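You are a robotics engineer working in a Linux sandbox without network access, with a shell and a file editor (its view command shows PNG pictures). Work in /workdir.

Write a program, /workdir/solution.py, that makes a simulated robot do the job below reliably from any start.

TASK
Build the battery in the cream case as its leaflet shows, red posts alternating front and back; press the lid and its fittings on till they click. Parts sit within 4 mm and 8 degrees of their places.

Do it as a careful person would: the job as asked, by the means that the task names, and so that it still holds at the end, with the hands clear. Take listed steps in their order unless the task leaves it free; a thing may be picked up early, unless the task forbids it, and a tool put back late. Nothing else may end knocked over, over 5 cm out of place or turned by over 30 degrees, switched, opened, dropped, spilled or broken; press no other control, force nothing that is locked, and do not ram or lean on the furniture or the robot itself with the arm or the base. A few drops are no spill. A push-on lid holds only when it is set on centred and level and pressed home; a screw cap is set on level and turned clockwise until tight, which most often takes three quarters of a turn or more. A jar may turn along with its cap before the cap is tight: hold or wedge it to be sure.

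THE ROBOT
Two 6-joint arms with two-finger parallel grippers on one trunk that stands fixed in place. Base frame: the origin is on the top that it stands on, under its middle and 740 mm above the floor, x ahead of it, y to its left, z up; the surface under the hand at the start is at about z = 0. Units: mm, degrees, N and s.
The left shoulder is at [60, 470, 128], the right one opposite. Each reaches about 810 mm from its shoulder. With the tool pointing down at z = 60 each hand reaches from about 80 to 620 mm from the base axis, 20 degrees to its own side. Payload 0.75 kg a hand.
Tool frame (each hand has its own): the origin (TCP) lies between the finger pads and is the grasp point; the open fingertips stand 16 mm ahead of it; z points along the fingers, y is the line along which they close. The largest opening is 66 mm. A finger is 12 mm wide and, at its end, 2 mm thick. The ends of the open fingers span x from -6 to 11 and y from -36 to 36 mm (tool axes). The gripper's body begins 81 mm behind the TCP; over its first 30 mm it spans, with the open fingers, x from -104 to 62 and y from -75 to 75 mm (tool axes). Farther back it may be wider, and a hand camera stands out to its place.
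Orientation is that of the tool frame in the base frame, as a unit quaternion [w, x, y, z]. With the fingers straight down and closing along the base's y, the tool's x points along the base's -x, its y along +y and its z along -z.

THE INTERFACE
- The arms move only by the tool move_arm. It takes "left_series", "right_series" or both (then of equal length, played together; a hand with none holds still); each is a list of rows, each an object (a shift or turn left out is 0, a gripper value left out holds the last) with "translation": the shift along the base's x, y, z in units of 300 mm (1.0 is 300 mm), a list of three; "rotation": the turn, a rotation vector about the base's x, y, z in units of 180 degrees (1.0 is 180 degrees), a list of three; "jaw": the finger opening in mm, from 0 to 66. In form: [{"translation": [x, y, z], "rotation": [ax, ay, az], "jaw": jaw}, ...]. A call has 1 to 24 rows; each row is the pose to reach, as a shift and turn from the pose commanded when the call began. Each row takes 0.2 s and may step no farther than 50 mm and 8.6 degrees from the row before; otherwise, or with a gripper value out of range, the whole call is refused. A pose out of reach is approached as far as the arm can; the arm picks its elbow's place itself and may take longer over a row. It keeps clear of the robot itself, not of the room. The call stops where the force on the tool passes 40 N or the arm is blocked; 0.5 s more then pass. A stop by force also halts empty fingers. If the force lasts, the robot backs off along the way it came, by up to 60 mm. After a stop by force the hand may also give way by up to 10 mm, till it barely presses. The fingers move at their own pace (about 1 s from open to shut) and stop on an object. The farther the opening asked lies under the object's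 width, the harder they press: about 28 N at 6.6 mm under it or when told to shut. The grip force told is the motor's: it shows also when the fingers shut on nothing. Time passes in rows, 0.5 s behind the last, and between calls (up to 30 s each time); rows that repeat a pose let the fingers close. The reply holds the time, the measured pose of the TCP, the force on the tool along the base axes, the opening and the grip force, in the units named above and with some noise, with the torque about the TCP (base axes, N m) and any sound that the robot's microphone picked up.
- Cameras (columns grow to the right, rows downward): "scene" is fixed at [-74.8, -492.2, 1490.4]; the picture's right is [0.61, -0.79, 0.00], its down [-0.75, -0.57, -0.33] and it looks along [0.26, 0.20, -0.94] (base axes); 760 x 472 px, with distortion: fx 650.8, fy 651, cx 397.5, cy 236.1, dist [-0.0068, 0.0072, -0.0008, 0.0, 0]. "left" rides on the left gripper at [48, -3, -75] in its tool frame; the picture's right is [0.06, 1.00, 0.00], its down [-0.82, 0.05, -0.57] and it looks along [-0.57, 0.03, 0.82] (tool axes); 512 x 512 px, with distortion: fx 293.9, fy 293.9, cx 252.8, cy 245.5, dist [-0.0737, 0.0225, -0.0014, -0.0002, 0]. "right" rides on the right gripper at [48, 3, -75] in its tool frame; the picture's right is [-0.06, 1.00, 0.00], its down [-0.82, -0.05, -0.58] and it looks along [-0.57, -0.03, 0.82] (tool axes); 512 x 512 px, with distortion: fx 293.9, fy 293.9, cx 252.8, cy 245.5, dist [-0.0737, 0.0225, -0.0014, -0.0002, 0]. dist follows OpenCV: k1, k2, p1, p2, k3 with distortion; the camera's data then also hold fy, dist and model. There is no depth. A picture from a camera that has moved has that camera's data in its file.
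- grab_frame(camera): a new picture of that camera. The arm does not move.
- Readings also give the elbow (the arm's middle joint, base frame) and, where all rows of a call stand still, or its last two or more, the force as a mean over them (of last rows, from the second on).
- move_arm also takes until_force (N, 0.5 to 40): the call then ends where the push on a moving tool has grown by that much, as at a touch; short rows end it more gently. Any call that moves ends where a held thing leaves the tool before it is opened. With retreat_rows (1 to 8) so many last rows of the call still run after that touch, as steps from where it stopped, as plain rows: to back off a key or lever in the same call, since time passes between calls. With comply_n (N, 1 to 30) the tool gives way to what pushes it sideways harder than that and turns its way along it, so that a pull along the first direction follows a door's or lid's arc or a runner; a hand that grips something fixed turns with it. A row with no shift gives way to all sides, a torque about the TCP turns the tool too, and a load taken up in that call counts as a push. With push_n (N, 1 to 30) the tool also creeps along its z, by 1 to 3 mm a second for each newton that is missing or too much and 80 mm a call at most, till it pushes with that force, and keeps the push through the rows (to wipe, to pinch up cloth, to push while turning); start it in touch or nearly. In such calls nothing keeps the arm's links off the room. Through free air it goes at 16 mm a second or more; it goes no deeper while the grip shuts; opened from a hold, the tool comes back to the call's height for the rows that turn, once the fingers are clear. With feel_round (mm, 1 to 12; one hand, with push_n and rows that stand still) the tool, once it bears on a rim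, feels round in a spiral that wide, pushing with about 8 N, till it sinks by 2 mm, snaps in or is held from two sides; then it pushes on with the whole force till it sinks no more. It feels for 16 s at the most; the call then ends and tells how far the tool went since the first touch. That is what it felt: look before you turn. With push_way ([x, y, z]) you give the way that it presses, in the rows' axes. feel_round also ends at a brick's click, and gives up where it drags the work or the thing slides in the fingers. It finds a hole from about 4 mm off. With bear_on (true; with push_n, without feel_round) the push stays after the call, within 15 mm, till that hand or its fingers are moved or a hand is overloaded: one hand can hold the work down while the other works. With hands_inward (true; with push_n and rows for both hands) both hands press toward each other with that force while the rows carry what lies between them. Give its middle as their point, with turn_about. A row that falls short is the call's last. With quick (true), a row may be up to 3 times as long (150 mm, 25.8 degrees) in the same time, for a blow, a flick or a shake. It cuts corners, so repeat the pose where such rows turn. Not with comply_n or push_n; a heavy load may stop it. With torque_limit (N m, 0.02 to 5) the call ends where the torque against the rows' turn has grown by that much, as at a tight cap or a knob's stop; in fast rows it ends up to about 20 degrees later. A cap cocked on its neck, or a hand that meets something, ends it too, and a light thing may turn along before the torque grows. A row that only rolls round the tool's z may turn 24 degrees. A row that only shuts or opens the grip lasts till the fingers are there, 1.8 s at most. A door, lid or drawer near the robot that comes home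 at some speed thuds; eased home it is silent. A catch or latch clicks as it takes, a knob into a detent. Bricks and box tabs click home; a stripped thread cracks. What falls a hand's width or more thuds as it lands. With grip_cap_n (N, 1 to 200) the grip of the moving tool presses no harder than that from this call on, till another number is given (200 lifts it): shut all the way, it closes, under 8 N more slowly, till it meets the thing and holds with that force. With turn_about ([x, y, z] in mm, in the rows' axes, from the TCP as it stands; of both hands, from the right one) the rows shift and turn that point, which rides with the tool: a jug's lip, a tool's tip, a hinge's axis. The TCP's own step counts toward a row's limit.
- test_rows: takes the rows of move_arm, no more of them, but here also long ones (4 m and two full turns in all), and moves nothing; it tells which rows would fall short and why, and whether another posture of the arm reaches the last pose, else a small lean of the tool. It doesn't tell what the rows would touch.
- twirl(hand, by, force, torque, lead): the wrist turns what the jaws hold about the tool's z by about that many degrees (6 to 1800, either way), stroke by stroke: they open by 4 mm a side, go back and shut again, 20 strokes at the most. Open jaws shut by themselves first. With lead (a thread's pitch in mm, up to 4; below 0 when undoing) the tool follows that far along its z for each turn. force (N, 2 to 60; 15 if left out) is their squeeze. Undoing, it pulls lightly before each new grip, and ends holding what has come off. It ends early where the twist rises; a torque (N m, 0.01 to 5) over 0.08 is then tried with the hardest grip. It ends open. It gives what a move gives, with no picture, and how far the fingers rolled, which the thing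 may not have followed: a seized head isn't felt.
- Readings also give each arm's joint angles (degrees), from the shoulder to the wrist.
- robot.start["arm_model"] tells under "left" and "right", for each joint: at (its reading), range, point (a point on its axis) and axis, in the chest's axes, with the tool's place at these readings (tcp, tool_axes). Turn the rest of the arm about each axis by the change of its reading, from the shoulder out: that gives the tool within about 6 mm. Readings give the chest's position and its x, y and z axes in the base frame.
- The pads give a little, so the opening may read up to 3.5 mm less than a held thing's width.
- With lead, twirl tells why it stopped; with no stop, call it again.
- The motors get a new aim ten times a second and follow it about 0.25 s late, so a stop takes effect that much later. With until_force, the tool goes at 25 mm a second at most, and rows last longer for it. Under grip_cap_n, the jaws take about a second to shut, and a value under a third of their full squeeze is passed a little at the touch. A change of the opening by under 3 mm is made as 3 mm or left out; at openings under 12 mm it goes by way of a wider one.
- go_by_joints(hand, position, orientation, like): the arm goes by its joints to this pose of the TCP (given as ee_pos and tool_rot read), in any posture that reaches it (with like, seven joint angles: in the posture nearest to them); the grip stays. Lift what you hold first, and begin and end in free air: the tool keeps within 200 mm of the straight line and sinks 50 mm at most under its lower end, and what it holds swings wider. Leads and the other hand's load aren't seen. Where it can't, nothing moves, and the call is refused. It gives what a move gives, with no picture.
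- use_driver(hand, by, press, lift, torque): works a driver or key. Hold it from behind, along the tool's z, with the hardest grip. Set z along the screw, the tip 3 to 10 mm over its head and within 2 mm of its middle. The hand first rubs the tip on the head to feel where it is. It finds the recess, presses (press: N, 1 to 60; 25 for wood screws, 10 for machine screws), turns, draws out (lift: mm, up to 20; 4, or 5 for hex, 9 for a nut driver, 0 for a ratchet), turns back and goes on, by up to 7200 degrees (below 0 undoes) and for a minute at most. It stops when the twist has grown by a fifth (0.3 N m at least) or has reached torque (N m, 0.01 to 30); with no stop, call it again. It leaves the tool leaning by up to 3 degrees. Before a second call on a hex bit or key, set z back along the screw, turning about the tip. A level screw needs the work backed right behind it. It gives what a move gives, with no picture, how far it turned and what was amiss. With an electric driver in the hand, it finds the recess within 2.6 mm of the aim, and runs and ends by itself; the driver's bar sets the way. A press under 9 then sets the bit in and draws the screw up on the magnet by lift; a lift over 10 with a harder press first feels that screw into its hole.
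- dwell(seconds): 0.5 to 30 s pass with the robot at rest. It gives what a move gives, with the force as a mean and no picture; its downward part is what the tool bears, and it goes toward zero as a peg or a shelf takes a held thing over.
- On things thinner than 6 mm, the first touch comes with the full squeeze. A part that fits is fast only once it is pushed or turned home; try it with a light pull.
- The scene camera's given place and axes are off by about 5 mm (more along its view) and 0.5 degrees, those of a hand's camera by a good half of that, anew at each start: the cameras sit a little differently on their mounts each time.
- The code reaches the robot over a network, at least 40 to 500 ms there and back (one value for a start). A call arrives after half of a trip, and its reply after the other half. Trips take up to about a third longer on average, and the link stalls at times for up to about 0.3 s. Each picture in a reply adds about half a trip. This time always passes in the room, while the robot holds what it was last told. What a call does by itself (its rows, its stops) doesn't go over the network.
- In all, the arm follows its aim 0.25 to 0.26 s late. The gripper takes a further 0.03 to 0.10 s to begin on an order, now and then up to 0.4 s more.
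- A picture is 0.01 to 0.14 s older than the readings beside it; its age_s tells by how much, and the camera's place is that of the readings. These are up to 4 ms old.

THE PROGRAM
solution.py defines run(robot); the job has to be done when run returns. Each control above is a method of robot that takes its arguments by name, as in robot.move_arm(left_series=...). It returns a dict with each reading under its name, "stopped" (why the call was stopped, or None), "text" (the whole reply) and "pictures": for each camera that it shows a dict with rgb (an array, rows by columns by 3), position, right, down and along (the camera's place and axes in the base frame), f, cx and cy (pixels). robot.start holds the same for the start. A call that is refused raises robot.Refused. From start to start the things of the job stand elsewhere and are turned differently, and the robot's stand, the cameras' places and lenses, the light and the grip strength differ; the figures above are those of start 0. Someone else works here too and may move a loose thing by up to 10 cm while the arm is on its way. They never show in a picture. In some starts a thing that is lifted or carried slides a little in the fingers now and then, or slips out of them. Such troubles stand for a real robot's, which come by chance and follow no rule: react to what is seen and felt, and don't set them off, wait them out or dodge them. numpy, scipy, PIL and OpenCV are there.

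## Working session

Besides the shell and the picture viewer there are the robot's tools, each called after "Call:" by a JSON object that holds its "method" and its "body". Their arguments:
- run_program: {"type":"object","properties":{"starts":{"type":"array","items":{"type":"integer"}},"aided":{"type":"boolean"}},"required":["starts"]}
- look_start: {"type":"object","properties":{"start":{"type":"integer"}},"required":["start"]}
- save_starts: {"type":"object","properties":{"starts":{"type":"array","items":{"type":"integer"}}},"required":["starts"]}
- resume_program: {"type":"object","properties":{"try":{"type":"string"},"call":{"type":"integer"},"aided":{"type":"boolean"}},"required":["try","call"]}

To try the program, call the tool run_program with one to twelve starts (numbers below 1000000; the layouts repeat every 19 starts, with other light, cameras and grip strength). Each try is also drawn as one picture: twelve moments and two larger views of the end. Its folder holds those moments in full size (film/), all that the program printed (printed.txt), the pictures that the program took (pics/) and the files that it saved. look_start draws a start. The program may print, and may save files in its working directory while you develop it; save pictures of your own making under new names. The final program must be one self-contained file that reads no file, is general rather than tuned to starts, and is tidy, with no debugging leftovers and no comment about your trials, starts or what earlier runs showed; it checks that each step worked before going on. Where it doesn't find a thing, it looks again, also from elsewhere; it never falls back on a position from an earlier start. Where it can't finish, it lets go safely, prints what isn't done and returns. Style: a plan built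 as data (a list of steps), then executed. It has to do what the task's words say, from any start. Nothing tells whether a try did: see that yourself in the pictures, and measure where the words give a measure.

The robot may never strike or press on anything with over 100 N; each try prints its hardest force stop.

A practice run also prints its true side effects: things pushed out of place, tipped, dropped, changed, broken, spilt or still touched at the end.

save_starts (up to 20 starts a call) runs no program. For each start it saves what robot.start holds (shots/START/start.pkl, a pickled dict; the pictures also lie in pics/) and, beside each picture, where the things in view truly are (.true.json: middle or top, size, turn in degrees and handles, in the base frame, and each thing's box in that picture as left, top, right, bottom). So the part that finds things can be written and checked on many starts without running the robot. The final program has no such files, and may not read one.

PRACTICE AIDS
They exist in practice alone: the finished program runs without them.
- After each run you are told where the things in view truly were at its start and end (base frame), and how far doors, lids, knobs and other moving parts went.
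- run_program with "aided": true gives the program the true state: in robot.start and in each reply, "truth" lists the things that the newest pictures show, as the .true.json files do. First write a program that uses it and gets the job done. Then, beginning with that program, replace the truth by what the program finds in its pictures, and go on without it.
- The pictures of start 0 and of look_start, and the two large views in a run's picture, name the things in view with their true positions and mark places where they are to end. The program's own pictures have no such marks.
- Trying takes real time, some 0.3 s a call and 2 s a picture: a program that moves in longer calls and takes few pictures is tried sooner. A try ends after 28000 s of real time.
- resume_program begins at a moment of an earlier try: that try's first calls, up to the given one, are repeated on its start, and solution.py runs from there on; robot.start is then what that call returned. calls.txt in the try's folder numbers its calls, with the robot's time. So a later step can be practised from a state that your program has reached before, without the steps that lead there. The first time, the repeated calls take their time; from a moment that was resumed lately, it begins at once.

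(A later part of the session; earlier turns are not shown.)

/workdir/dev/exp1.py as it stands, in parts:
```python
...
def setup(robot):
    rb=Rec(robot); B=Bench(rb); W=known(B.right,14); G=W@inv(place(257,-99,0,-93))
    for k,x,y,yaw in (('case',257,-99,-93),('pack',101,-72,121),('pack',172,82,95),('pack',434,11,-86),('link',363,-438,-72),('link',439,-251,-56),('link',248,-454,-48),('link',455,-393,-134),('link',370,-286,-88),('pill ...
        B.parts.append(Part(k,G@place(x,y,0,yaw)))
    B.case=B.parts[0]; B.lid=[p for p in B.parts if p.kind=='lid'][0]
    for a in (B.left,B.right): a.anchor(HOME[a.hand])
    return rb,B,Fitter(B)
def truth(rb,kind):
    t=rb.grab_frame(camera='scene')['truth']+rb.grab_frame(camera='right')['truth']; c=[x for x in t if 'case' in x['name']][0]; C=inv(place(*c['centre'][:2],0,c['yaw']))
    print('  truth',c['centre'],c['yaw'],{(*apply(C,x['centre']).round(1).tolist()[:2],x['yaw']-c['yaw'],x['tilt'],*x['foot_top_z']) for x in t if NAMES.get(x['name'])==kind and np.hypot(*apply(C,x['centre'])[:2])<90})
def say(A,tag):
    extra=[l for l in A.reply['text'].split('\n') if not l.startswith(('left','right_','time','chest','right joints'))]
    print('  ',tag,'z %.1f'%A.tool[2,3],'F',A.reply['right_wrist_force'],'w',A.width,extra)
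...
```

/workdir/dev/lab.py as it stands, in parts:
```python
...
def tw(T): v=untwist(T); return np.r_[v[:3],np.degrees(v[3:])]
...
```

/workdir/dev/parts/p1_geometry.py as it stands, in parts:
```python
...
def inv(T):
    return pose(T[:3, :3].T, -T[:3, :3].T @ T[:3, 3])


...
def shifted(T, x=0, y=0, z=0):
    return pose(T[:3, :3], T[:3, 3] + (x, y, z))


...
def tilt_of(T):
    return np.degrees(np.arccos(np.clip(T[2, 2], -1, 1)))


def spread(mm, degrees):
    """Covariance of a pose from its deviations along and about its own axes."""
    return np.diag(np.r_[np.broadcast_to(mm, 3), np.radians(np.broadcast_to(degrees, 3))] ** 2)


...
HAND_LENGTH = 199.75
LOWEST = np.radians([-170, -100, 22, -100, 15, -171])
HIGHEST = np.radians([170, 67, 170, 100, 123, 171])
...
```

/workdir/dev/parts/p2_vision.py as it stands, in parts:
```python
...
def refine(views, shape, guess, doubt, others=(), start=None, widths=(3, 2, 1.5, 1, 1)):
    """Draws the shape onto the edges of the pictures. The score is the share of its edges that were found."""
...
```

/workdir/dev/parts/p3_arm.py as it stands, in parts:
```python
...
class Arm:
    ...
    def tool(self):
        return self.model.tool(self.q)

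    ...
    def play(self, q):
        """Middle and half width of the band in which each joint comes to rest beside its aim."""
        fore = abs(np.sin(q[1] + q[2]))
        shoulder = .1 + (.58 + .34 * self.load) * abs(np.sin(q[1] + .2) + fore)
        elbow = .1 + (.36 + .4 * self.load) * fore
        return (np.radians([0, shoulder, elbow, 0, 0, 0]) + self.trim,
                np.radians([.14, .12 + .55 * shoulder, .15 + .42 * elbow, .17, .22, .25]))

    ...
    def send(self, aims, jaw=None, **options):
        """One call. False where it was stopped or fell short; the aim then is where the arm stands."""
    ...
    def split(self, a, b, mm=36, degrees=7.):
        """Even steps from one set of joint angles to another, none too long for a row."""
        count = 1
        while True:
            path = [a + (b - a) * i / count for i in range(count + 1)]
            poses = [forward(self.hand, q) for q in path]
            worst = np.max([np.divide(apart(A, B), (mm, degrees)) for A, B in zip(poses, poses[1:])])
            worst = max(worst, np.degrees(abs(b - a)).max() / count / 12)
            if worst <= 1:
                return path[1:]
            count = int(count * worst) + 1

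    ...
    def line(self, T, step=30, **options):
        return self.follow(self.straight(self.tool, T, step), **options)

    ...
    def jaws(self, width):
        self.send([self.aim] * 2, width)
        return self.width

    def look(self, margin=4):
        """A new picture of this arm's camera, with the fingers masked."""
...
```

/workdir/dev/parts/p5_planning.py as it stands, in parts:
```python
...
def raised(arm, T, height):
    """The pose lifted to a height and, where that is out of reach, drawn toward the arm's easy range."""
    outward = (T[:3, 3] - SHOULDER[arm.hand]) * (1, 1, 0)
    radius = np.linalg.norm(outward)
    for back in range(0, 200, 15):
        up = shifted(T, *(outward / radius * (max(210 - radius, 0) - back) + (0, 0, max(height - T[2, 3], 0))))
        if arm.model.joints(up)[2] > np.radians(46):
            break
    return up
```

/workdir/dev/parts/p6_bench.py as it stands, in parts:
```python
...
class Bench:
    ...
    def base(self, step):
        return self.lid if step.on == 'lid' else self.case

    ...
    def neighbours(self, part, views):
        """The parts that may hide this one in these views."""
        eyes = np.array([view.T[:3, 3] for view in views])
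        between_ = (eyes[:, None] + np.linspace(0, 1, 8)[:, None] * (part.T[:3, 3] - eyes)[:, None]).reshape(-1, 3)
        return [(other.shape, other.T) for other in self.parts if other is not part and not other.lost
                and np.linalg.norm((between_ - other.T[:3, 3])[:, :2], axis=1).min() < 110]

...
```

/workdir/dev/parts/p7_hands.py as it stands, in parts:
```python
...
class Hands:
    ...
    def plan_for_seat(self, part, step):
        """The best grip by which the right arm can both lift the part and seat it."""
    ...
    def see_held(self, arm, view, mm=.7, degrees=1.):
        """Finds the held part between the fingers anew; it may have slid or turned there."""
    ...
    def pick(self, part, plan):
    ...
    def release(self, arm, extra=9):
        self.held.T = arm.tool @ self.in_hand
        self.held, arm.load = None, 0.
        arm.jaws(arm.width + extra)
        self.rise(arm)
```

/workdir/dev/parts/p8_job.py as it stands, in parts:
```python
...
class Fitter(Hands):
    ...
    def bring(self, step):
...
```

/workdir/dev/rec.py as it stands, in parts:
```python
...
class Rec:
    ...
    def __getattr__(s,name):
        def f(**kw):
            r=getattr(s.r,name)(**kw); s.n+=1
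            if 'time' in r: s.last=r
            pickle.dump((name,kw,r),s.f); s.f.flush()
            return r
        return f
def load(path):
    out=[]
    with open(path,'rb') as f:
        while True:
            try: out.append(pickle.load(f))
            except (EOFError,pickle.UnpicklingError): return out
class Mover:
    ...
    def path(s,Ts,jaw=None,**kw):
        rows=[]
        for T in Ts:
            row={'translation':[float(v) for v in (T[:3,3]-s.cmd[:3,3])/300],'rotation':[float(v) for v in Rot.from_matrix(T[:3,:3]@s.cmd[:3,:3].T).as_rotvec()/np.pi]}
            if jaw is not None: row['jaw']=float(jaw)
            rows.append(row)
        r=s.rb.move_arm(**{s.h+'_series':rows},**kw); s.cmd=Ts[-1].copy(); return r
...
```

```bash
cd /workdir && cat dev/parts/p6_bench.py dev/parts/p7_hands.py dev/parts/p8_job.py dev/lab.py dev/exp1.py solution.py
```

```text
# ---------------------------------------------------------------- what lies on the bench

class Part:
    def __init__(self, kind, T):
        self.kind, self.T = kind, T
        self.on, self.seat = None, None
        self.lost = False

    @property
    def shape(self):
        return KINDS[self.kind].shape


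def solid(box=None, cylinder=None):
    shape = Shape()
    if box:
        shape.box(*box)
    if cylinder:
        shape.cylinder(*cylinder)
    return shape


class Bench:
    """The two arms and all that is known to stand on the bench."""

    def __init__(self, robot):
        self.left, self.right = Arm(robot, 'left'), Arm(robot, 'right')
        self.parts = []
        self.case = self.lid = None
        self.wall = -590

    def other(self, arm):
        return self.left if arm is self.right else self.right

    def base(self, step):
        return self.lid if step.on == 'lid' else self.case

    def fixtures(self):
        room_ = solid((-900, 900, -900, 900, -100, 0), (0, 0, 55, 0, 600))
        room_.box(-900, 900, self.wall - 100, self.wall, 0, 900)
        for x, y, _ in SHOULDER.values():
            room_.cylinder(x, y, 100, 0, 20)
            room_.cylinder(x, y, 70, 0, 170)
        edge = max([520] + [part.T[0, 3] + 15 for part in self.parts if part.kind != 'pack'])
        board = solid((0, 100, -900, 900, -50, 330))
        return [(room_, np.eye(4), 2e3), (board, pose(ry(np.radians(24)), (edge, 0, 0)), 2e3)]

    def obstacles(self, but=None):
        return self.fixtures() + [(part.shape, part.T, 135 if part.kind in ('case', 'lid', 'pack') else 45)
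                                  for part in self.parts if part is not but and not part.lost]

    def neighbours(self, part, views):
        """The parts that may hide this one in these views."""
        eyes = np.array([view.T[:3, 3] for view in views])
        between_ = (eyes[:, None] + np.linspace(0, 1, 8)[:, None] * (part.T[:3, 3] - eyes)[:, None]).reshape(-1, 3)
        return [(other.shape, other.T) for other in self.parts if other is not part and not other.lost
                and np.linalg.norm((between_ - other.T[:3, 3])[:, :2], axis=1).min() < 110]

    def put(self, part, T):
        """Notes a part's pose, and that of all that is fitted to it."""
        part.T = T
        for other in self.parts:
            if other.on is part:
                self.put(other, T @ other.seat)

    def confirm(self, part, views, mm):
        turn = .01 if KINDS[part.kind].round else mm / 2
        doubt = spread((mm / 2, mm / 2, 1.5 if part.kind == 'pack' else .6), (.5, .5, turn))
        fit = locate(views, part.shape, part.T, doubt, self.neighbours(part, views), good=.5)
        note('confirm', part.kind, round(fit.score, 2), fit.count, tw(inv(part.T) @ fit.T))
        if fit.score < .35:
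            raise Trouble('the %s is not where it was' % part.kind)
        self.put(part, fit.T)


# ---------------------------------------------------------------- picking and seating

HOME = {'left': pose(pointing(-20), (300, 400, 300)), 'right': pose(pointing(20), (300, -380, 280))}
CLEAR_HEIGHT = 165


class Plan:
    """A grip for a part: by which arm, the tool's pose in the part's frame, and what speaks against it."""

    def __init__(self, arm, grip, hold, cost):
        self.arm, self.grip, self.hold, self.cost = arm, grip, hold, cost


class Hands:
    """Moves parts about without touching anything else."""

    def __init__(self, bench):
        self.bench = bench
        self.held = None
        self.in_hand = np.eye(4)

    def moving_points(self, width, kind=None, in_hand=None):
        points = hand_points(width)
        if kind is not None:
            load = apply(in_hand, KINDS[kind].points)
            points = np.vstack([points, np.c_[load, np.full(len(load), 4)]])
        return points

    def is_free(self, arm, path, points, obstacles):
        return all(room(points, arm.model.tool(q), obstacles).min() > 0 for q in path)

    def travel_height(self, kind=None, in_hand=None):
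        return CLEAR_HEIGHT + (16 if kind is None else max(np.linalg.norm(in_hand[:3, 3]) - 25 * (kind == 'pack'), 16))

    def travel(self, arm, T, jaw=None):
        """Goes through free air to T: directly, by a higher way or by way of the arm's home."""
        other = self.bench.other(arm)
        if apart(other.tool, HOME[other.hand])[0] > 40:
            self.park(other)
        load = (self.held.kind, self.in_hand) if self.held else ()
        points, obstacles = self.moving_points(max(arm.width, jaw or 0), *load), self.bench.obstacles(self.held)
        goal, home = arm.model.joints(T), arm.model.joints(HOME[arm.hand])
        high = [arm.model.joints(raised(arm, A, max(arm.tool[2, 3], T[2, 3]) + 50)) for A in (arm.tool, T)]
        middle = [np.r_[(arm.q[0] + goal[0]) / 2, home[1:5], q[5]] for q in (arm.q, goal)]
        best = None
        for stops in ([], high, middle, [high[0], *middle, high[1]], [high[0], np.r_[home[:5], arm.q[5]], np.r_[home[:5], goal[5]], high[1]]):
            stops = [arm.q, *stops, goal]
            path = [q for a, b in zip(stops, stops[1:]) for q in arm.split(a, b)]
            least = min(room(points, arm.model.tool(q), obstacles).min() for q in path)
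            if best is None or least > best[0]:
                best = least, path
            if least > min(5, room(points, T, obstacles).min() - 1):
                break
        if best[0] < -4 or not arm.follow(best[1], jaw):
            raise Trouble('no free way for the %s arm' % arm.hand)

    def rise(self, arm):
        """Lifts the hand, and what it holds, straight up and then out of the way."""
        height = self.travel_height(*((self.held.kind, self.in_hand) if self.held else ()))
        if arm.tool[2, 3] < height - 15:
            up = shifted(arm.tool, z=min(35, height - arm.tool[2, 3]))
            arm.follow(arm.straight(arm.tool, up, 15) + arm.straight(up, raised(arm, up, height)))

    def park(self, arm):
        self.rise(arm)
        points = self.moving_points(arm.width)
        goal = arm.model.joints(HOME[arm.hand])
        path = arm.split(arm.q, goal)
        if not self.is_free(arm, path, points, self.bench.obstacles()):
            path = arm.split(arm.q, np.r_[goal[:5], arm.q[5]])
            path += arm.split(path[-1], goal)
        arm.follow(path)

    def stance(self, arm, T, width, obstacles):
        """What speaks against having the tool at T: a strained posture or little room."""
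        cost = strain(arm, T)
        if np.isfinite(cost):
            points = hand_points(width)
            left = room(points, T, obstacles)
            cost += np.inf if left.min() < 0 else (1 - left[points[:, 2] < -5].min() / 12).clip(0) ** 2 * 2
        return cost + strain(arm, shifted(T, z=35)) / 3 if np.isfinite(cost) else cost

    def way_in(self, arm, T, height, gap=35):
        up = shifted(T, z=gap)
        top = raised(arm, up, height)
        return top, arm.straight(top, up, 25), arm.straight(up, T, 12)

    def grips(self, arm, part, grips):
        """All grips that this arm could take of a part where it lies, the best first."""
        obstacles, plans = self.bench.obstacles(part), []
        for grip in grips:
            for hold, lean in grip.poses():
                cost = self.stance(arm, part.T @ hold, grip.opening + 2, obstacles) + (lean / 20) ** 2
                if np.isfinite(cost):
                    plans.append(Plan(arm, grip, hold, cost + .1 * abs(arm.model.joints(part.T @ hold)[5] - arm.q[5])))
        return sorted(plans, key=lambda plan: plan.cost)

    def can_go(self, arm, T, width, kind, in_hand, obstacles, gap=35):
        """Whether the way down to T and back is free, with and without the part."""
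        top, upper, lower = self.way_in(arm, T, self.travel_height(kind, in_hand), gap)
        return (np.isfinite(strain(arm, top))
                and self.is_free(arm, lower, hand_points(width), obstacles)
                and self.is_free(arm, [arm.model.joints(top)] + upper, self.moving_points(width, kind, in_hand), obstacles)
                and arm.allows(arm.split(arm.q, arm.model.joints(top)) + upper + lower))

    def seatings(self, arm, kind, in_hand, width, step):
        """The turns in which a held part could go to its seat, the best first."""
        base, obstacles, found = self.bench.base(step), self.bench.obstacles(self.held), []
        for turn in KINDS[kind].turns:
            seat = step.seat @ place(yaw=turn)
            T = base.T @ seat @ inv(in_hand)
            cost = self.stance(arm, T, width + 7, obstacles) + strain(arm, shifted(T, z=step.depth + 10)) / 3
            if np.isfinite(cost):
                under_camera = apply(inv(base.T) @ T, (65, 0, 0))
                found.append((cost + max(abs(under_camera[0]) - 70, 0) / 25 + max(abs(under_camera[1]) - 40, 0) / 50, seat))
        return sorted(found, key=lambda item: item[0])

    def plan_for_seat(self, part, step):
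        """The best grip by which the right arm can both lift the part and seat it."""
        arm, options = self.bench.right, []
        for plan in self.grips(arm, part, KINDS[part.kind].grips)[:12]:
            for cost, seat in self.seatings(arm, part.kind, inv(plan.hold), plan.grip.width, step)[:1]:
                options.append((plan.cost + cost, plan, seat))
        for _, plan, seat in sorted(options, key=lambda item: item[0]):
            if self.can_go(arm, part.T @ plan.hold, plan.grip.opening, part.kind, inv(plan.hold), self.bench.obstacles(part)):
                return plan
        return None

    def see_held(self, arm, view, mm=.7, degrees=1.):
        """Finds the held part between the fingers anew; it may have slid or turned there."""
        kind = KINDS[self.held.kind]
        guess = arm.tool @ self.in_hand
        pads = adjoint(inv(self.in_hand) @ pose(p=(2.7, 0, 9)))
        fit = refine([view], kind.shape, guess, pads @ spread(mm, degrees) @ pads.T)
        if fit.score < .5:
            wider = locate([view], kind.shape, guess, pads @ spread((4, 1, 4), (2, 7, 2)) @ pads.T, good=.55)
            fit = wider if wider.score > fit.score + .08 else fit
        if fit.score > .3:
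            self.in_hand = inv(arm.tool) @ fit.T
        self.held.T = arm.tool @ self.in_hand
        return fit

    def pick(self, part, plan):
        arm, grip = plan.arm, plan.grip
        top, _, _ = self.way_in(arm, part.T @ plan.hold, self.travel_height())
        self.travel(arm, top, grip.opening)
        views = []
        for gap in (None, 38, 0):
            T = part.T @ plan.hold
            if gap == 0:
                arm.settle(shifted(T, z=grip.rise), (2.7, 0, 12), within=1.2, turned=1.5, rounds=3)
            if gap is not None and not arm.line(shifted(T, z=gap + 1.5), 30 if gap else 12):
                raise Trouble('something is in the way of the fingers')
            if gap != 0:
                views.append(arm.look())
                self.bench.confirm(part, views, 4 if gap else 12)
        arm.settle(T, (2.7, 0, 12))
        self.bench.confirm(part, [arm.look()], 3)
        self.in_hand = inv(arm.tool) @ part.T
        width = arm.jaws(0)
        if not -4 < width - grip.width < 2.5:
            raise Trouble('the fingers shut to %.0f mm on the %s' % (width, part.kind))
        self.held, self.grip, arm.load = part, grip, KINDS[part.kind].load
        self.in_hand[1, 3] = inv(plan.hold)[1, 3]
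        self.rise(arm)
        self.check_held(arm)
        self.see_held(arm, arm.look(2), 1.2, 2.)

    def check_held(self, arm):
        if arm.width < self.grip.width - 6:
            kind, self.held.lost, self.held = self.held.kind, True, None
            raise Trouble('the %s slipped out of the fingers' % kind)

    def release(self, arm, extra=9):
        self.held.T = arm.tool @ self.in_hand
        self.held, arm.load = None, 0.
        arm.jaws(arm.width + extra)
        self.rise(arm)


# ---------------------------------------------------------------- the job

class Step:
    """One part to fit: its seat on the case or lid, how far it slides in, its play there, and whether it clicks."""

    def __init__(self, name, kind, on, seat, depth, play, clicks=False):
        self.name, self.kind, self.on, self.seat = name, kind, on, seat
        self.depth, self.play, self.clicks = depth, play, clicks


PLAN = (
    [Step('pack in cell %d' % (i + 1), 'pack', 'case', place(CELL_X[i], 0, 5, 180 * (i % 2)), 87, 1.1) for i in (0, 2, 4, 1, 3, 5)]
    + [Step('link from cell %d to %d' % (i + 1, i + 2), 'link', 'case', place(CELL_X[i] + 14, POST_Y * (-1) ** i, 93), 16, 1.6) for i in (0, 2, 4, 1, 3)]
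    + [Step('pillar on cell %d' % (i + 1), 'pillar', 'case', place(CELL_X[i], -POST_Y, 93), 16, 1.6) for i in (0, 5)]
    + [Step('lid', 'lid', 'case', place(0, 0, 86), 24, 1.1, True),
       Step('charge eye', 'eye', 'lid', place(14, -26, 29), 8, 1., True)]
    + [Step('vent strip at the %s end' % end, 'strip', 'lid', place(x, 9, 31), 8, 1., True) for end, x in (('+', -42), ('-', 42))]
    + [Step(kind, kind, 'lid', place(x, -POST_Y, 27), 20, 1.2, True) for kind, x in (('red cap', -70), ('black cap', 70))]
)


class Fitter(Hands):
    def see_base(self, base, view):
        """Finds the case or the lid anew in a picture that shows only a part of it."""
        doubt = spread((1.2, 1.2, .5), (.15, .15, .4))
        fit = refine([view], base.shape, base.T, doubt, self.bench.neighbours(base, [view]))
        if fit.count > 25 and fit.score > .45:
            self.bench.put(base, fit.T)
        return fit

    def enter(self, arm, step, seat):
        """Lines the held part up just above its seat and lets it in; where it lands on a rim, tries again."""
        base, gap = self.bench.base(step), 4.5
        for attempt in range(30):
            view = arm.look(2)
            self.check_held(arm)
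            f1 = self.see_held(arm, view)
            f2 = self.see_base(base, view)
            mouth, foot = base.T @ shifted(seat, z=step.depth), self.in_hand[:3, 3]
            note('  see %.2f %.2f %d' % (f1.score, f2.score, f2.count), tw(inv(mouth) @ self.held.T))
            within = step.play * (.5 if attempt % 10 < 5 else .7)
            if arm.correct(mouth @ inv(self.in_hand), foot, gap, within, .45 if step.kind in ('pack', 'lid') else 1.):
                shoulder = np.eye(6)[1] / arm.radius(foot)
                sunk = mouth[2, 3] - (arm.tool @ self.in_hand)[2, 3]
                for push in (6.5 - sunk, 4):
                    arm.nudge(shoulder * push, free=False)
                    sunk = mouth[2, 3] - (arm.tool @ self.in_hand)[2, 3]
                    note('  sunk %.1f' % sunk, arm.reply['right_wrist_force'])
                    if sunk > 3.5:
                        return
                arm.nudge(-shoulder * (sunk + gap + 1))
        raise Trouble('the %s does not go in' % step.kind)

    def bring(self, step):
        arm, base, part = self.bench.right, self.bench.base(step), self.held
        seat = self.seatings(arm, part.kind, self.in_hand, arm.width, step)[0][1]
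        T = base.T @ seat @ inv(self.in_hand)
        self.travel(arm, raised(arm, shifted(T, z=step.depth + 25), self.travel_height(part.kind, self.in_hand)))
        view = arm.look(2)
        self.check_held(arm)
        self.see_held(arm, view)
        self.see_base(base, view)
        arm.line(shifted(base.T @ seat @ inv(self.in_hand), z=step.depth + 8), 15)
        self.enter(arm, step, seat)
        return seat
import os,sys; os.environ['OPENBLAS_NUM_THREADS']='1'
sys.path.insert(0,'/workdir/dev')
import glob as _g, pickle, time
for _f in sorted(_g.glob('/workdir/dev/parts/p*.py')): exec(compile(open(_f).read(),_f,'exec'))
np.set_printoptions(precision=2,suppress=True,linewidth=170)
from rec import Rec,load
from zoom import *
def known(arm,s):
    c,W=pickle.load(open('/workdir/dev/g5.pkl','rb'))[s,arm.hand]; arm.model.adopt(c.x.copy()); return W
def draw(view,items,k=2,pad=15,crop=True,others=()):
    O=[outline(view,sh,T,[o for o in list(items)+list(others) if o[1] is not T]) for sh,T in items]; uv=np.vstack([o[1] for o in O])
    rgb=view.rgb.clip(0,255).astype(np.uint8)
    if len(uv)==0: return rgb
    lo=np.maximum(uv.min(0)-pad,0).astype(int) if crop else np.zeros(2,int); hi=np.minimum(uv.max(0)+pad,view.size).astype(int) if crop else view.size
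    im=cv2.resize(rgb[lo[1]:hi[1],lo[0]:hi[0]],None,fx=k,fy=k,interpolation=cv2.INTER_CUBIC)
    for P,uv,n,hue in O:
        if len(P)==0: continue
        off,w=nearest_steps(view,uv,n,hue,1)
        for u,o,ww in zip(uv,off,w):
            p=((u-lo+.5)*k-.5)*16; cv2.circle(im,(int(p[0]),int(p[1])),16,(0,255,0) if ww>0 and abs(o)<1 else (255,0,255),-1,cv2.LINE_AA,4)
    return im
def tw(T): v=untwist(T); return np.r_[v[:3],np.degrees(v[3:])]
def logviews(path,s,h='right'):
    L=load(path); m=Calibration(h,L[0][2]); c,W=pickle.load(open('/workdir/dev/g5.pkl','rb'))[s,h]; m.adopt(c.x); out=[]; last=L[0][2]
    for n,k,r in L:
        if 'time' in r: last=r
        if n=='grab_frame' and k['camera']==h:
            p=r['pictures'][h]; q=backward(h,camera_pose(p)@inv(m.mount)); v=View(p,m.tool(q)@m.eye); v.mask_fingers(m.eye,last[h+'_width'],4); v.q=q; v.tool=m.tool(q); v.truth=r.get('truth'); out.append(v)
    return out,W,m
def note(*a): print(*a,flush=True)
from lab import *
NAMES={'empty battery case':'case','plate pack':'pack','cell link':'link','terminal pillar':'pillar','blue battery lid':'lid','yellow vent strip':'strip','green charge eye':'eye','red post cap':'red cap','black post cap':'black cap'}
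def setup(robot):
    rb=Rec(robot); B=Bench(rb); W=known(B.right,14); G=W@inv(place(257,-99,0,-93))
    for k,x,y,yaw in (('case',257,-99,-93),('pack',101,-72,121),('pack',172,82,95),('pack',434,11,-86),('link',363,-438,-72),('link',439,-251,-56),('link',248,-454,-48),('link',455,-393,-134),('link',370,-286,-88),('pillar',352,-104,0),('pillar',221,-393,0),('lid',433,-110,-90),('strip',106,-174,163),('strip',233,-296,98),('red cap',440,-507,0),('black cap',327,-223,0),('eye',338,-379,0)):
        B.parts.append(Part(k,G@place(x,y,0,yaw)))
    B.case=B.parts[0]; B.lid=[p for p in B.parts if p.kind=='lid'][0]
    for a in (B.left,B.right): a.anchor(HOME[a.hand])
    return rb,B,Fitter(B)
def truth(rb,kind):
    t=rb.grab_frame(camera='scene')['truth']+rb.grab_frame(camera='right')['truth']; c=[x for x in t if 'case' in x['name']][0]; C=inv(place(*c['centre'][:2],0,c['yaw']))
    print('  truth',c['centre'],c['yaw'],{(*apply(C,x['centre']).round(1).tolist()[:2],x['yaw']-c['yaw'],x['tilt'],*x['foot_top_z']) for x in t if NAMES.get(x['name'])==kind and np.hypot(*apply(C,x['centre'])[:2])<90})
def say(A,tag):
    extra=[l for l in A.reply['text'].split('\n') if not l.startswith(('left','right_','time','chest','right joints'))]
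    print('  ',tag,'z %.1f'%A.tool[2,3],'F',A.reply['right_wrist_force'],'w',A.width,extra)
def do(rb,B,F,step,part,press=0):
    A=B.right; print('==',step.name,A.reply['time'],rb.n); t=time.time(); plan=F.plan_for_seat(part,step); print('plan',round(time.time()-t,1),plan.cost,tilt_of(plan.hold))
    F.pick(part,plan); seat=F.bring(step); base=B.base(step); T=base.T@seat@inv(F.in_hand)
    A.line(shifted(T,z=-3),12,free=False,until_force=20); say(A,'down'); print('   at',tw(inv(base.T@seat)@A.tool@F.in_hand))
    for k in range(press):
        if 'click' in A.reply['text'] or A.reply['stopped']: break
        A.send([A.aim+A.model.joints(shifted(A.tool,z=-4))-A.q]*2); say(A,'press')
    F.see_held(A,A.look(2),2,2); print('   at',tw(inv(base.T@seat)@part.T))
    if press: A.line(A.tool)
    F.release(A); part.on=base; part.seat=inv(base.T)@part.T; truth(rb,part.kind)
import sys; sys.path.insert(0,'/workdir/dev')
from exp1 import *
def run(robot):
    rb,B,F=setup(robot); P=B.parts; S={s.name:s for s in PLAN}
    for name,i,press in (('pack in cell 1',1,0),('pack in cell 2',2,0),('pack in cell 6',3,0),('link from cell 1 to 2',4,0),('pillar on cell 1',9,0),('pillar on cell 6',10,0),('lid',11,8)):
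        do(rb,B,F,S[name],P[i],press)
```

```bash
cd /workdir && cat dev/f3.py dev/rec.py dev/zoom.py dev/mont.py; ls runs/011_start14; tail -30 runs/011_start14/printed.txt; tail -25 runs/011_start14/calls.txt
```

```text
from lab import *
L=load(sys.argv[1]+'/log.pkl'); h='right'; a,b=int(sys.argv[2]),int(sys.argv[3])
cmd=read_pose(L[0][2],h); qp=backward(h,cmd); cp=qp
for i,(n,k,r) in enumerate(L):
    if n=='go_by_joints' and k['hand']==h:
        o=k['orientation']; cmd=pose(Rotation.from_quat([o[1],o[2],o[3],o[0]]).as_matrix(),k['position'])
    if n=='move_arm' and h+'_series' in k:
        w=k[h+'_series'][-1]; cmd=pose(Rotation.from_rotvec(np.array(w['rotation'])*np.pi).as_matrix()@cmd[:3,:3],cmd[:3,3]+np.array(w['translation'])*300)
        if r['stopped']: cmd=read_pose(r,h)
        q=np.radians(np.delete(r[h+'_joint angles'],2)); qc=backward(h,cmd)
        if a<=i<b: print(i,'daim',np.degrees(qc-cp)[:5],'dq',np.degrees(q-qp)[:5],'lag',np.degrees(q-qc)[:5])
        qp=q; cp=qc
import pickle,time,numpy as np
from kin import *
class Rec:
    def __init__(s,robot,verbose=True):
        s.r=robot; s.start=robot.start; s.Refused=robot.Refused; s.f=open('log.pkl','wb'); s.n=0; s.last=robot.start; s.v=verbose
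        pickle.dump(('start',{},robot.start),s.f); s.f.flush()
    def __getattr__(s,name):
        def f(**kw):
            r=getattr(s.r,name)(**kw); s.n+=1
            if 'time' in r: s.last=r
            pickle.dump((name,kw,r),s.f); s.f.flush()
            return r
        return f
def load(path):
    out=[]
    with open(path,'rb') as f:
        while True:
            try: out.append(pickle.load(f))
            except (EOFError,pickle.UnpicklingError): return out
class Mover:
    def __init__(s,rb,h): s.rb=rb; s.h=h; s.cmd=Tof(rb.start,h)
    def joints(s,T):
        r=s.rb.go_by_joints(hand=s.h,position=[float(v) for v in T[:3,3]],orientation=quat(T[:3,:3])); s.cmd=T.copy(); return r
    def path(s,Ts,jaw=None,**kw):
        rows=[]
        for T in Ts:
            row={'translation':[float(v) for v in (T[:3,3]-s.cmd[:3,3])/300],'rotation':[float(v) for v in Rot.from_matrix(T[:3,:3]@s.cmd[:3,:3].T).as_rotvec()/np.pi]}
            if jaw is not None: row['jaw']=float(jaw)
            rows.append(row)
        r=s.rb.move_arm(**{s.h+'_series':rows},**kw); s.cmd=Ts[-1].copy(); return r
    def line(s,T,step=45,hold=0,**kw):
        A=s.cmd; rv=Rot.from_matrix(T[:3,:3]@A[:3,:3].T).as_rotvec(); d=T[:3,3]-A[:3,3]
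        n=max(1,int(np.ceil(max(np.linalg.norm(d)/step,np.degrees(np.linalg.norm(rv))/8.4))))
        Ts=[pose(Rot.from_rotvec(rv*i/n).as_matrix()@A[:3,:3],A[:3,3]+d*i/n) for i in range(1,n+1)]+[T]*hold
        for i in range(0,len(Ts),24):
            r=s.path(Ts[i:i+24],**kw)
            if r['stopped']: break
        return r
import sys,cv2,numpy as np
def zoom(img,box,k,step=10):
    x0,y0,x1,y1=box
    c=cv2.resize(img[y0:y1,x0:x1],None,fx=k,fy=k,interpolation=cv2.INTER_CUBIC)
    for x in range((x0//step+1)*step,x1,step):
        X=int((x-x0+.5)*k); cv2.line(c,(X,0),(X,6),(255,0,255),1)
        if x%(2*step)==0: cv2.putText(c,str(x),(X-12,18),0,.4,(255,0,255),1)
    for y in range((y0//step+1)*step,y1,step):
        Y=int((y-y0+.5)*k); cv2.line(c,(0,Y),(6,Y),(255,0,255),1)
        if y%(2*step)==0: cv2.putText(c,str(y),(8,Y+4),0,.4,(255,0,255),1)
    return c
def hcat(ims):
    h=max(i.shape[0] for i in ims)
    return np.hstack([np.pad(i,((0,h-i.shape[0]),(0,4),(0,0))) for i in ims])
def vcat(ims):
    w=max(i.shape[1] for i in ims)
    return np.vstack([np.pad(i,((0,4),(0,w-i.shape[1]),(0,0))) for i in ims])
def save(im,f='/tmp/a.png'): cv2.imwrite(f,im[...,::-1])
import sys
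from PIL import Image, ImageDraw
def mont(files,out,cols=3,size=600,crop=None):
    ims=[]
    for f in files:
        im=Image.open(f).convert('RGB')
        if crop: im=im.crop(crop)
        im=im.resize((size,int(size*im.size[1]/im.size[0])),Image.LANCZOS)
        ImageDraw.Draw(im).text((4,4),f.split('/')[-1],fill=(255,0,255)); ims.append(im)
    h=max(i.size[1] for i in ims)
    W=Image.new('RGB',(cols*size,h*((len(ims)+cols-1)//cols)))
    for i,im in enumerate(ims): W.paste(im,((i%cols)*size,(i//cols)*h))
    W.save(out)
if __name__=='__main__':
    mont(sys.argv[3:],'/tmp/a.png',int(sys.argv[1]),int(sys.argv[2]))
calls.txt
film
film.png
log.pkl
pics
printed.txt
solution.py
  see 0.70 0.74 87 [-0.98 -1.48  2.16 -0.33 -0.38 -0.36]
  see 0.70 0.67 101 [-0.68 -0.85  2.12 -0.41 -0.38 -0.18]
  see 0.69 0.73 100 [-0.31 -0.03  2.14 -0.45 -0.35 -0.14]
  sunk 4.7 [1.9, 0.5, 0.0]
   down z 112.1 F [1.7, 2.9, 7.7] w 51.5 []
   at [ 1.59 -0.12 -0.48 -0.16 -0.43  0.35]
   at [-6.63  0.88  0.41  0.67  5.09  0.27]
  truth [257.0, -99.0, 46.0] -93.0 {(-70.1, -0.7, 0.0, 0, 5.0, 109.0), (-42.0, -0.2, 180.0, 0, 5.0, 109.0)}
== pack in cell 6 79.9 82
plan 0.2 1.3430369693397113 160.00000000000003
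confirm pack 0.8 175 [-0.29 -0.22  0.3  -0.22 -0.15 -0.19]
confirm pack 0.75 348 [ 0.07 -0.08 -0.01  0.05  0.05 -0.01]
confirm pack 0.71 171 [ 0.19  0.16 -0.13  0.05 -0.09  0.01]
Traceback (most recent call last):
  File "solution.py", line 6, in run
    do(rb,B,F,S[name],P[i],press)
    ~~^^^^^^^^^^^^^^^^^^^^^^^^^^^
  File "/workdir/dev/exp1.py", line 18, in do
    F.pick(part,plan); seat=F.bring(step); base=B.base(step); T=base.T@seat@inv(F.in_hand)
                            ~~~~~~~^^^^^^
  File "/workdir/dev/parts/p8_job.py", line 60, in bring
    self.travel(arm, raised(arm, shifted(T, z=step.depth + 25), self.travel_height(part.kind, self.in_hand)))
    ~~~~~~~~~~~^^^^^^^^^^^^^^^^^^^^^^^^^^^^^^^^^^^^^^^^^^^^^^^^^^^^^^^^^^^^^^^^^^^^^^^^^^^^^^^^^^^^^^^^^^^^^^
  File "/workdir/dev/parts/p7_hands.py", line 57, in travel
    raise Trouble('no free way for the %s arm' % arm.hand)
lab.Trouble: no free way for the right arm
77 76.6 s move_arm
78 76.7 s grab_frame
79 78.3 s move_arm
80 79.9 s move_arm
81 80.0 s grab_frame
82 80.1 s grab_frame
83 80.2 s test_rows
84 81.8 s move_arm
85 81.9 s grab_frame
86 83.2 s move_arm
87 83.3 s grab_frame
88 84.9 s move_arm
89 85.7 s move_arm
90 87.4 s move_arm
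91 88.8 s move_arm
92 90.4 s move_arm
93 91.2 s move_arm
94 92.9 s move_arm
95 94.7 s move_arm
96 96.3 s move_arm
97 96.4 s grab_frame
98 98.2 s move_arm
99 99.9 s move_arm
100 100.0 s grab_frame
101 101.3 s move_arm
```

```bash
cd /workdir/dev && cat > f5.py <<'E'
from lab import *
L=load(sys.argv[1]+'/log.pkl'); a,b=int(sys.argv[2]),int(sys.argv[3]); h=sys.argv[4] if len(sys.argv)>4 else 'right'
for i,(n,k,r) in enumerate(L):
    if a<=i<b and 'time' in r and h+'_ee_pos' in r:
        rows=k.get(h+'_series',[])
        print(i,n,len(rows),(np.array(rows[-1]['translation'])*300) if rows else '',r[h+'_ee_pos'],np.delete(r[h+'_joint angles'],2),r[h+'_wrist_force'],r[h+'_width'],r['stopped'],[l for l in r['text'].split('\n') if not l.startswith(('left','right_','time','chest','right joints'))])
E
python f5.py ../runs/011_start14 83 104; python f3.py ../runs/011_start14 84 104
```

```text
84 move_arm 5 [151.29  28.83  -5.55] [408.7, -30.2, 183.9] [ 45.4  32.5  53.9  17.9  79.8 -44.5] [-9.1, -9.3, -4.3] 66.0 None []
86 move_arm 3 [ 25.16  37.72 -30.7 ] [433.6, 10.6, 153.3] [ 46.4  47.7  32.5  17.7  85.4 -42. ] [-11.8, -12.6, -4.0] 66.0 None []
88 move_arm 5 [  2.32  -3.12 -26.54] [434.2, 9.9, 132.0] [ 46.4  50.1  31.6  17.4  86.2 -41.7] [-4.8, -4.9, 0.6] 66.0 None []
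89 move_arm 1 [ 2.32 -0.07 17.68] [434.8, 9.6, 130.6] [ 46.4  50.1  31.9  17.4  86.  -41.6] [2.0, 2.7, -3.2] 66.0 None []
90 move_arm 5 [-1.85 -0.95  0.03] [434.8, 8.7, 130.3] [ 46.3  49.4  33.2  17.4  85.2 -41.7] [11.3, 12.0, 0.4] 66.0 None []
91 move_arm 2 [  0.77   0.77 -15.97] [435.5, 9.5, 114.7] [ 46.3  46.6  41.7  17.8  78.  -43.8] [8.8, 9.8, -0.2] 66.0 None []
92 move_arm 5 [-0.6  -0.66  1.71] [434.8, 9.0, 118.4] [ 46.2  46.1  42.   18.   77.9 -43.9] [12.9, 14.0, 2.1] 66.0 None []
93 move_arm 1 [  0.21   0.62 -16.84] [433.8, 8.0, 116.0] [ 46.2  46.3  42.1  18.   78.3 -43.9] [-10.8, -10.6, -1.7] 66.0 None []
94 move_arm 5 [ 0.12  0.23 -2.94] [435.4, 9.2, 112.6] [ 46.2  46.8  41.8  17.9  78.  -44. ] [-2.4, -1.3, 1.1] 66.0 None []
95 move_arm 6 [-0.48 -0.52 15.42] [433.9, 7.6, 111.6] [ 46.2  46.3  42.9  18.1  77.6 -44.2] [15.0, 15.7, 1.6] 66.0 None []
96 move_arm 5 [ 0.2   0.36 -0.94] [434.6, 8.4, 113.3] [ 46.2  46.3  42.7  18.1  77.5 -44.3] [12.9, 14.9, 1.9] 66.0 None []
98 move_arm 2 [0. 0. 0.] [434.4, 7.9, 113.2] [ 46.1  46.3  42.7  18.2  77.6 -44.5] [2.5, 3.6, 0.2] 51.4 None []
99 move_arm 8 [-51.91 -65.97 146.89] [427.6, -3.7, 134.7] [ 45.9  46.   38.6  17.6  85.1 -42.6] [-12.6, -13.3, -8.2] 51.4 stopped in row 6 (right hand): the force on the tool passed its limit at 40 N (the readings are from after the stop); the commanded pose is now the measured one ['stops so far: 1, the hardest at 40 N', 'stopped in row 6 (right hand): the force on the tool passed its limit at 40 N (the readings are from after the stop); the commanded pose is now the measured one']
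101 move_arm 24 [-146.86 -139.2   177.15] [420.2, -12.7, 132.5] [ 45.8  45.8  39.1  17.6  88.1 -42.1] [-11.1, -12.3, -7.3] 51.4 stopped in row 4 (right hand): the force on the tool passed its limit at 40 N (the readings are from after the stop); the commanded pose is now the measured one ['stops so far: 2, the hardest at 40 N', 'stopped in row 4 (right hand): the force on the tool passed its limit at 40 N (the readings are from after the stop); the commanded pose is now the measured one']
84 daim [-16.08  20.96 -29.42  11.2    5.37] dq [-16.3  19.6 -28.9  10.9   5. ] lag [-0.36  0.17  1.7  -0.32 -0.41]
86 daim [  0.9   15.2  -21.54  -0.6    6.1 ] dq [  1.   15.2 -21.4  -0.2   5.6] lag [-0.26  0.16  1.83  0.09 -0.9 ]
88 daim [-0.36  1.55  1.8   0.02 -0.73] dq [ 0.   2.4 -0.9 -0.3  0.8] lag [ 0.1   1.01 -0.87 -0.23  0.63]
89 daim [-0.14 -1.17 -0.91 -0.08  0.11] dq [ 0.   0.   0.3  0.  -0.2] lag [ 0.24  2.19  0.34 -0.14  0.32]
90 daim [ 0.07 -0.5   0.89 -0.02 -0.11] dq [-0.1 -0.7  1.3  0.  -0.8] lag [ 0.07  1.99  0.75 -0.13 -0.37]
91 daim [-0.11 -3.32  9.69  0.74 -8.03] dq [ 0.  -2.8  8.5  0.4 -7.2] lag [ 0.18  2.51 -0.43 -0.47  0.46]
92 daim [ 0.02 -0.17 -0.05 -0.08  0.29] dq [-0.1 -0.5  0.3  0.2 -0.1] lag [ 0.07  2.18 -0.09 -0.19  0.07]
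93 daim [-0.    1.69 -0.15  0.08  0.  ] dq [0.  0.2 0.1 0.  0.4] lag [ 0.07  0.68  0.17 -0.27  0.47]
94 daim [ 0.    0.4  -0.22  0.02  0.11] dq [ 0.   0.5 -0.3 -0.1 -0.3] lag [ 0.07  0.79  0.08 -0.39  0.06]
95 daim [-0.   -1.62  0.3   0.   -0.06] dq [ 0.  -0.5  1.1  0.2 -0.4] lag [ 0.07  1.91  0.89 -0.19 -0.28]
96 daim [ 0.    0.11 -0.01  0.04 -0.11] dq [ 0.   0.  -0.2  0.  -0.1] lag [ 0.07  1.81  0.69 -0.23 -0.27]
98 daim [0. 0. 0. 0. 0.] dq [-0.1  0.   0.   0.1  0.1] lag [-0.03  1.81  0.69 -0.13 -0.17]
99 daim [-0.22  1.39 -3.2  -0.66  7.15] dq [-0.2 -0.3 -4.1 -0.6  7.5] lag [-0.01  0.12 -0.21 -0.07  0.18]
101 daim [-0.1  -0.15  0.35 -0.05  3.11] dq [-0.1 -0.2  0.5  0.   3. ] lag [-0.02  0.06 -0.06 -0.02  0.07]
```

View /workdir/runs/011_start14/film.png

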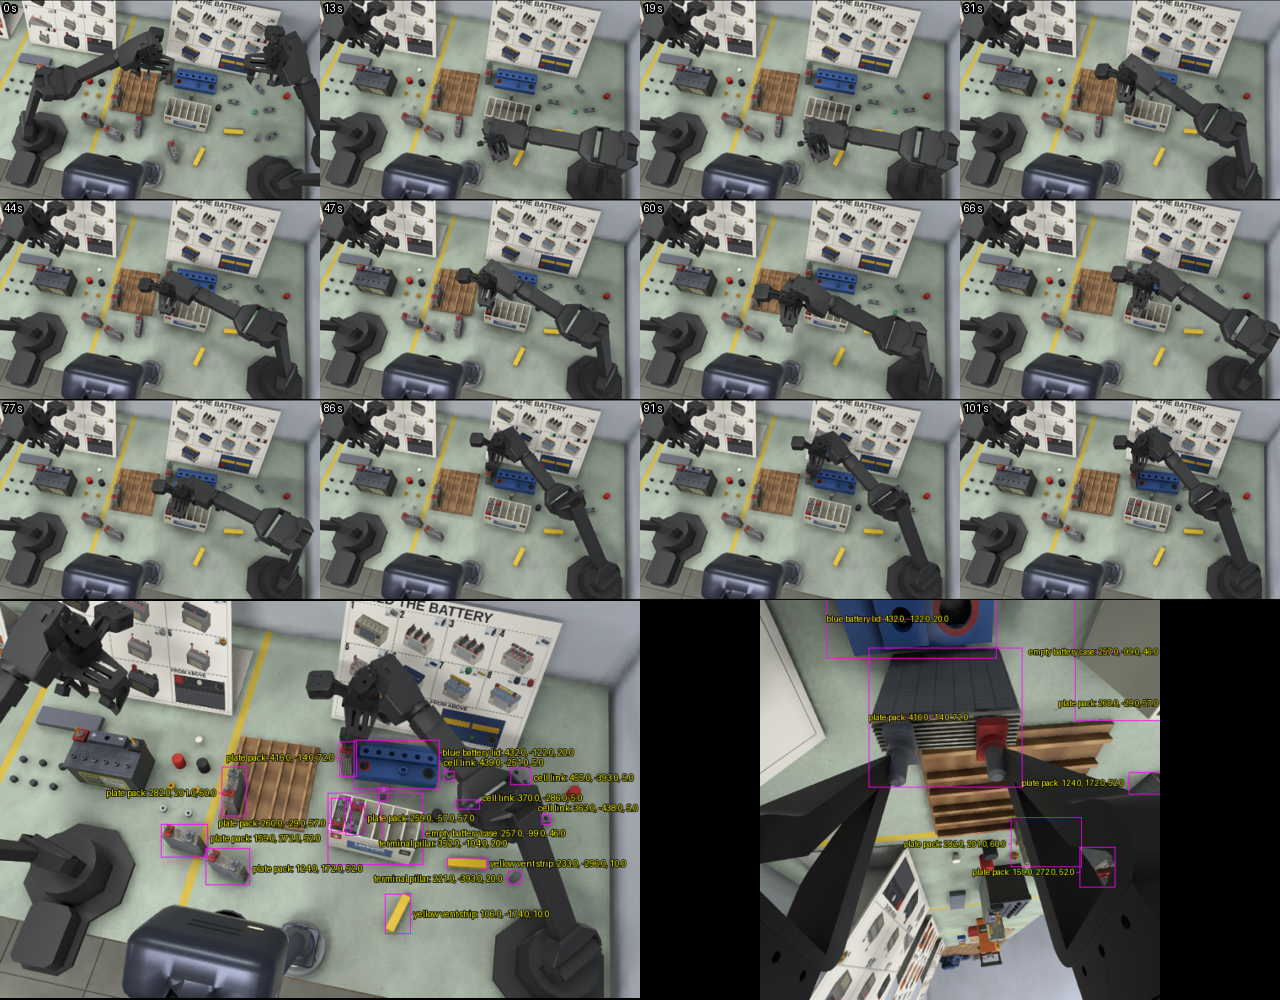

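```bash
cd /workdir/dev
python - <<'E'
import re
def sub(f,a,b):
    s=open(f).read(); assert a in s,(f,a); open(f,'w').write(s.replace(a,b))
sub('parts/p1_geometry.py','[-170, -100, 22,','[-170, -100, 39,')
sub('parts/p3_arm.py',"""            worst = max(worst, np.degrees(abs(b - a)).max() / count / 12)
""","""            pace = np.clip((np.degrees(min(a[2], b[2])) - 30) / 4, 2.5, 12)
            worst = max(worst, (np.degrees(abs(b - a)) / (12, 12, pace, 12, 12, 12)).max() / count)
""")
sub('parts/p5_planning.py',"np.radians(46)","np.radians(52)")
sub('parts/p7_hands.py',"""        fit = refine([view], kind.shape, guess, pads @ spread(mm, degrees) @ pads.T)
""","""        self.held.T = guess
        others = self.bench.neighbours(self.held, [view])
        fit = refine([view], kind.shape, guess, pads @ spread(mm, degrees) @ pads.T, others)
""")
sub('parts/p7_hands.py',"(2, 7, 2)) @ pads.T, good=.55)","(2, 7, 2)) @ pads.T, others, good=.55)")
sub('rec.py',"    def __getattr__(s,name):\n","    def __getstate__(s): return {}\n    def __setstate__(s,d): pass\n    def __getattr__(s,name):\n        if name.startswith('__'): raise AttributeError(name)\n")
E
cat >> exp1.py <<'E'
def checkpoint(rb,B,F,tag):
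    B.right.jaws(B.right.width) if False else None
    pickle.dump((B,F),open('ck_%s.pkl'%tag,'wb')); print('checkpoint',tag,rb.n)
def restore(robot,path):
    B,F=pickle.load(open(path,'rb')); rb=Rec(robot)
    B.left.robot=B.right.robot=rb
    return rb,B,F
def sounds(A): return [l for l in A.reply['text'].split('\n') if not l.startswith(('left','right_','time','chest','right joints'))]
def do(rb,B,F,step,part):
    A=B.right; print('==',step.name,A.reply['time'],rb.n); t=time.time(); plan=F.plan_for_seat(part,step); print('plan',round(time.time()-t,1),plan.cost,tilt_of(plan.hold))
    F.pick(part,plan); seat=F.bring(step); base=B.base(step); T=base.T@seat@inv(F.in_hand)
    A.line(shifted(T,z=-3),12,free=False,until_force=20); say(A,'down'); print('   at',tw(inv(base.T@seat)@A.tool@F.in_hand))
    if step.clicks:
        for n in (10,18,28):
            if 'click' in A.reply['text']: break
            A.send([A.aim]*8,push_n=n,push_way=[0,0,-1]); say(A,'push %d'%n); print('   at',tw(inv(base.T@seat)@A.tool@F.in_hand)); A.aim=A.q-A.play(A.q)[0] if False else A.aim
    F.see_held(A,A.look(2),2,2); print('   at',tw(inv(base.T@seat)@part.T))
    F.release(A); part.on=base; part.seat=seat; part.T=base.T@seat; truth(rb,part.kind); A.look()
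E
cat > ../solution.py <<'E'
import sys; sys.path.insert(0,'/workdir/dev')
from exp1 import *
def run(robot):
    rb,B,F=setup(robot); P=B.parts; S={s.name:s for s in PLAN}
    for k,(name,i) in enumerate((('pack in cell 1',2),('pack in cell 2',1),('link from cell 1 to 2',4),('pillar on cell 1',10),('lid',11))):
        do(rb,B,F,S[name],P[i]); B.right.send([B.right.aim]); checkpoint(rb,B,F,k)
E
```

```text
(no output)
```

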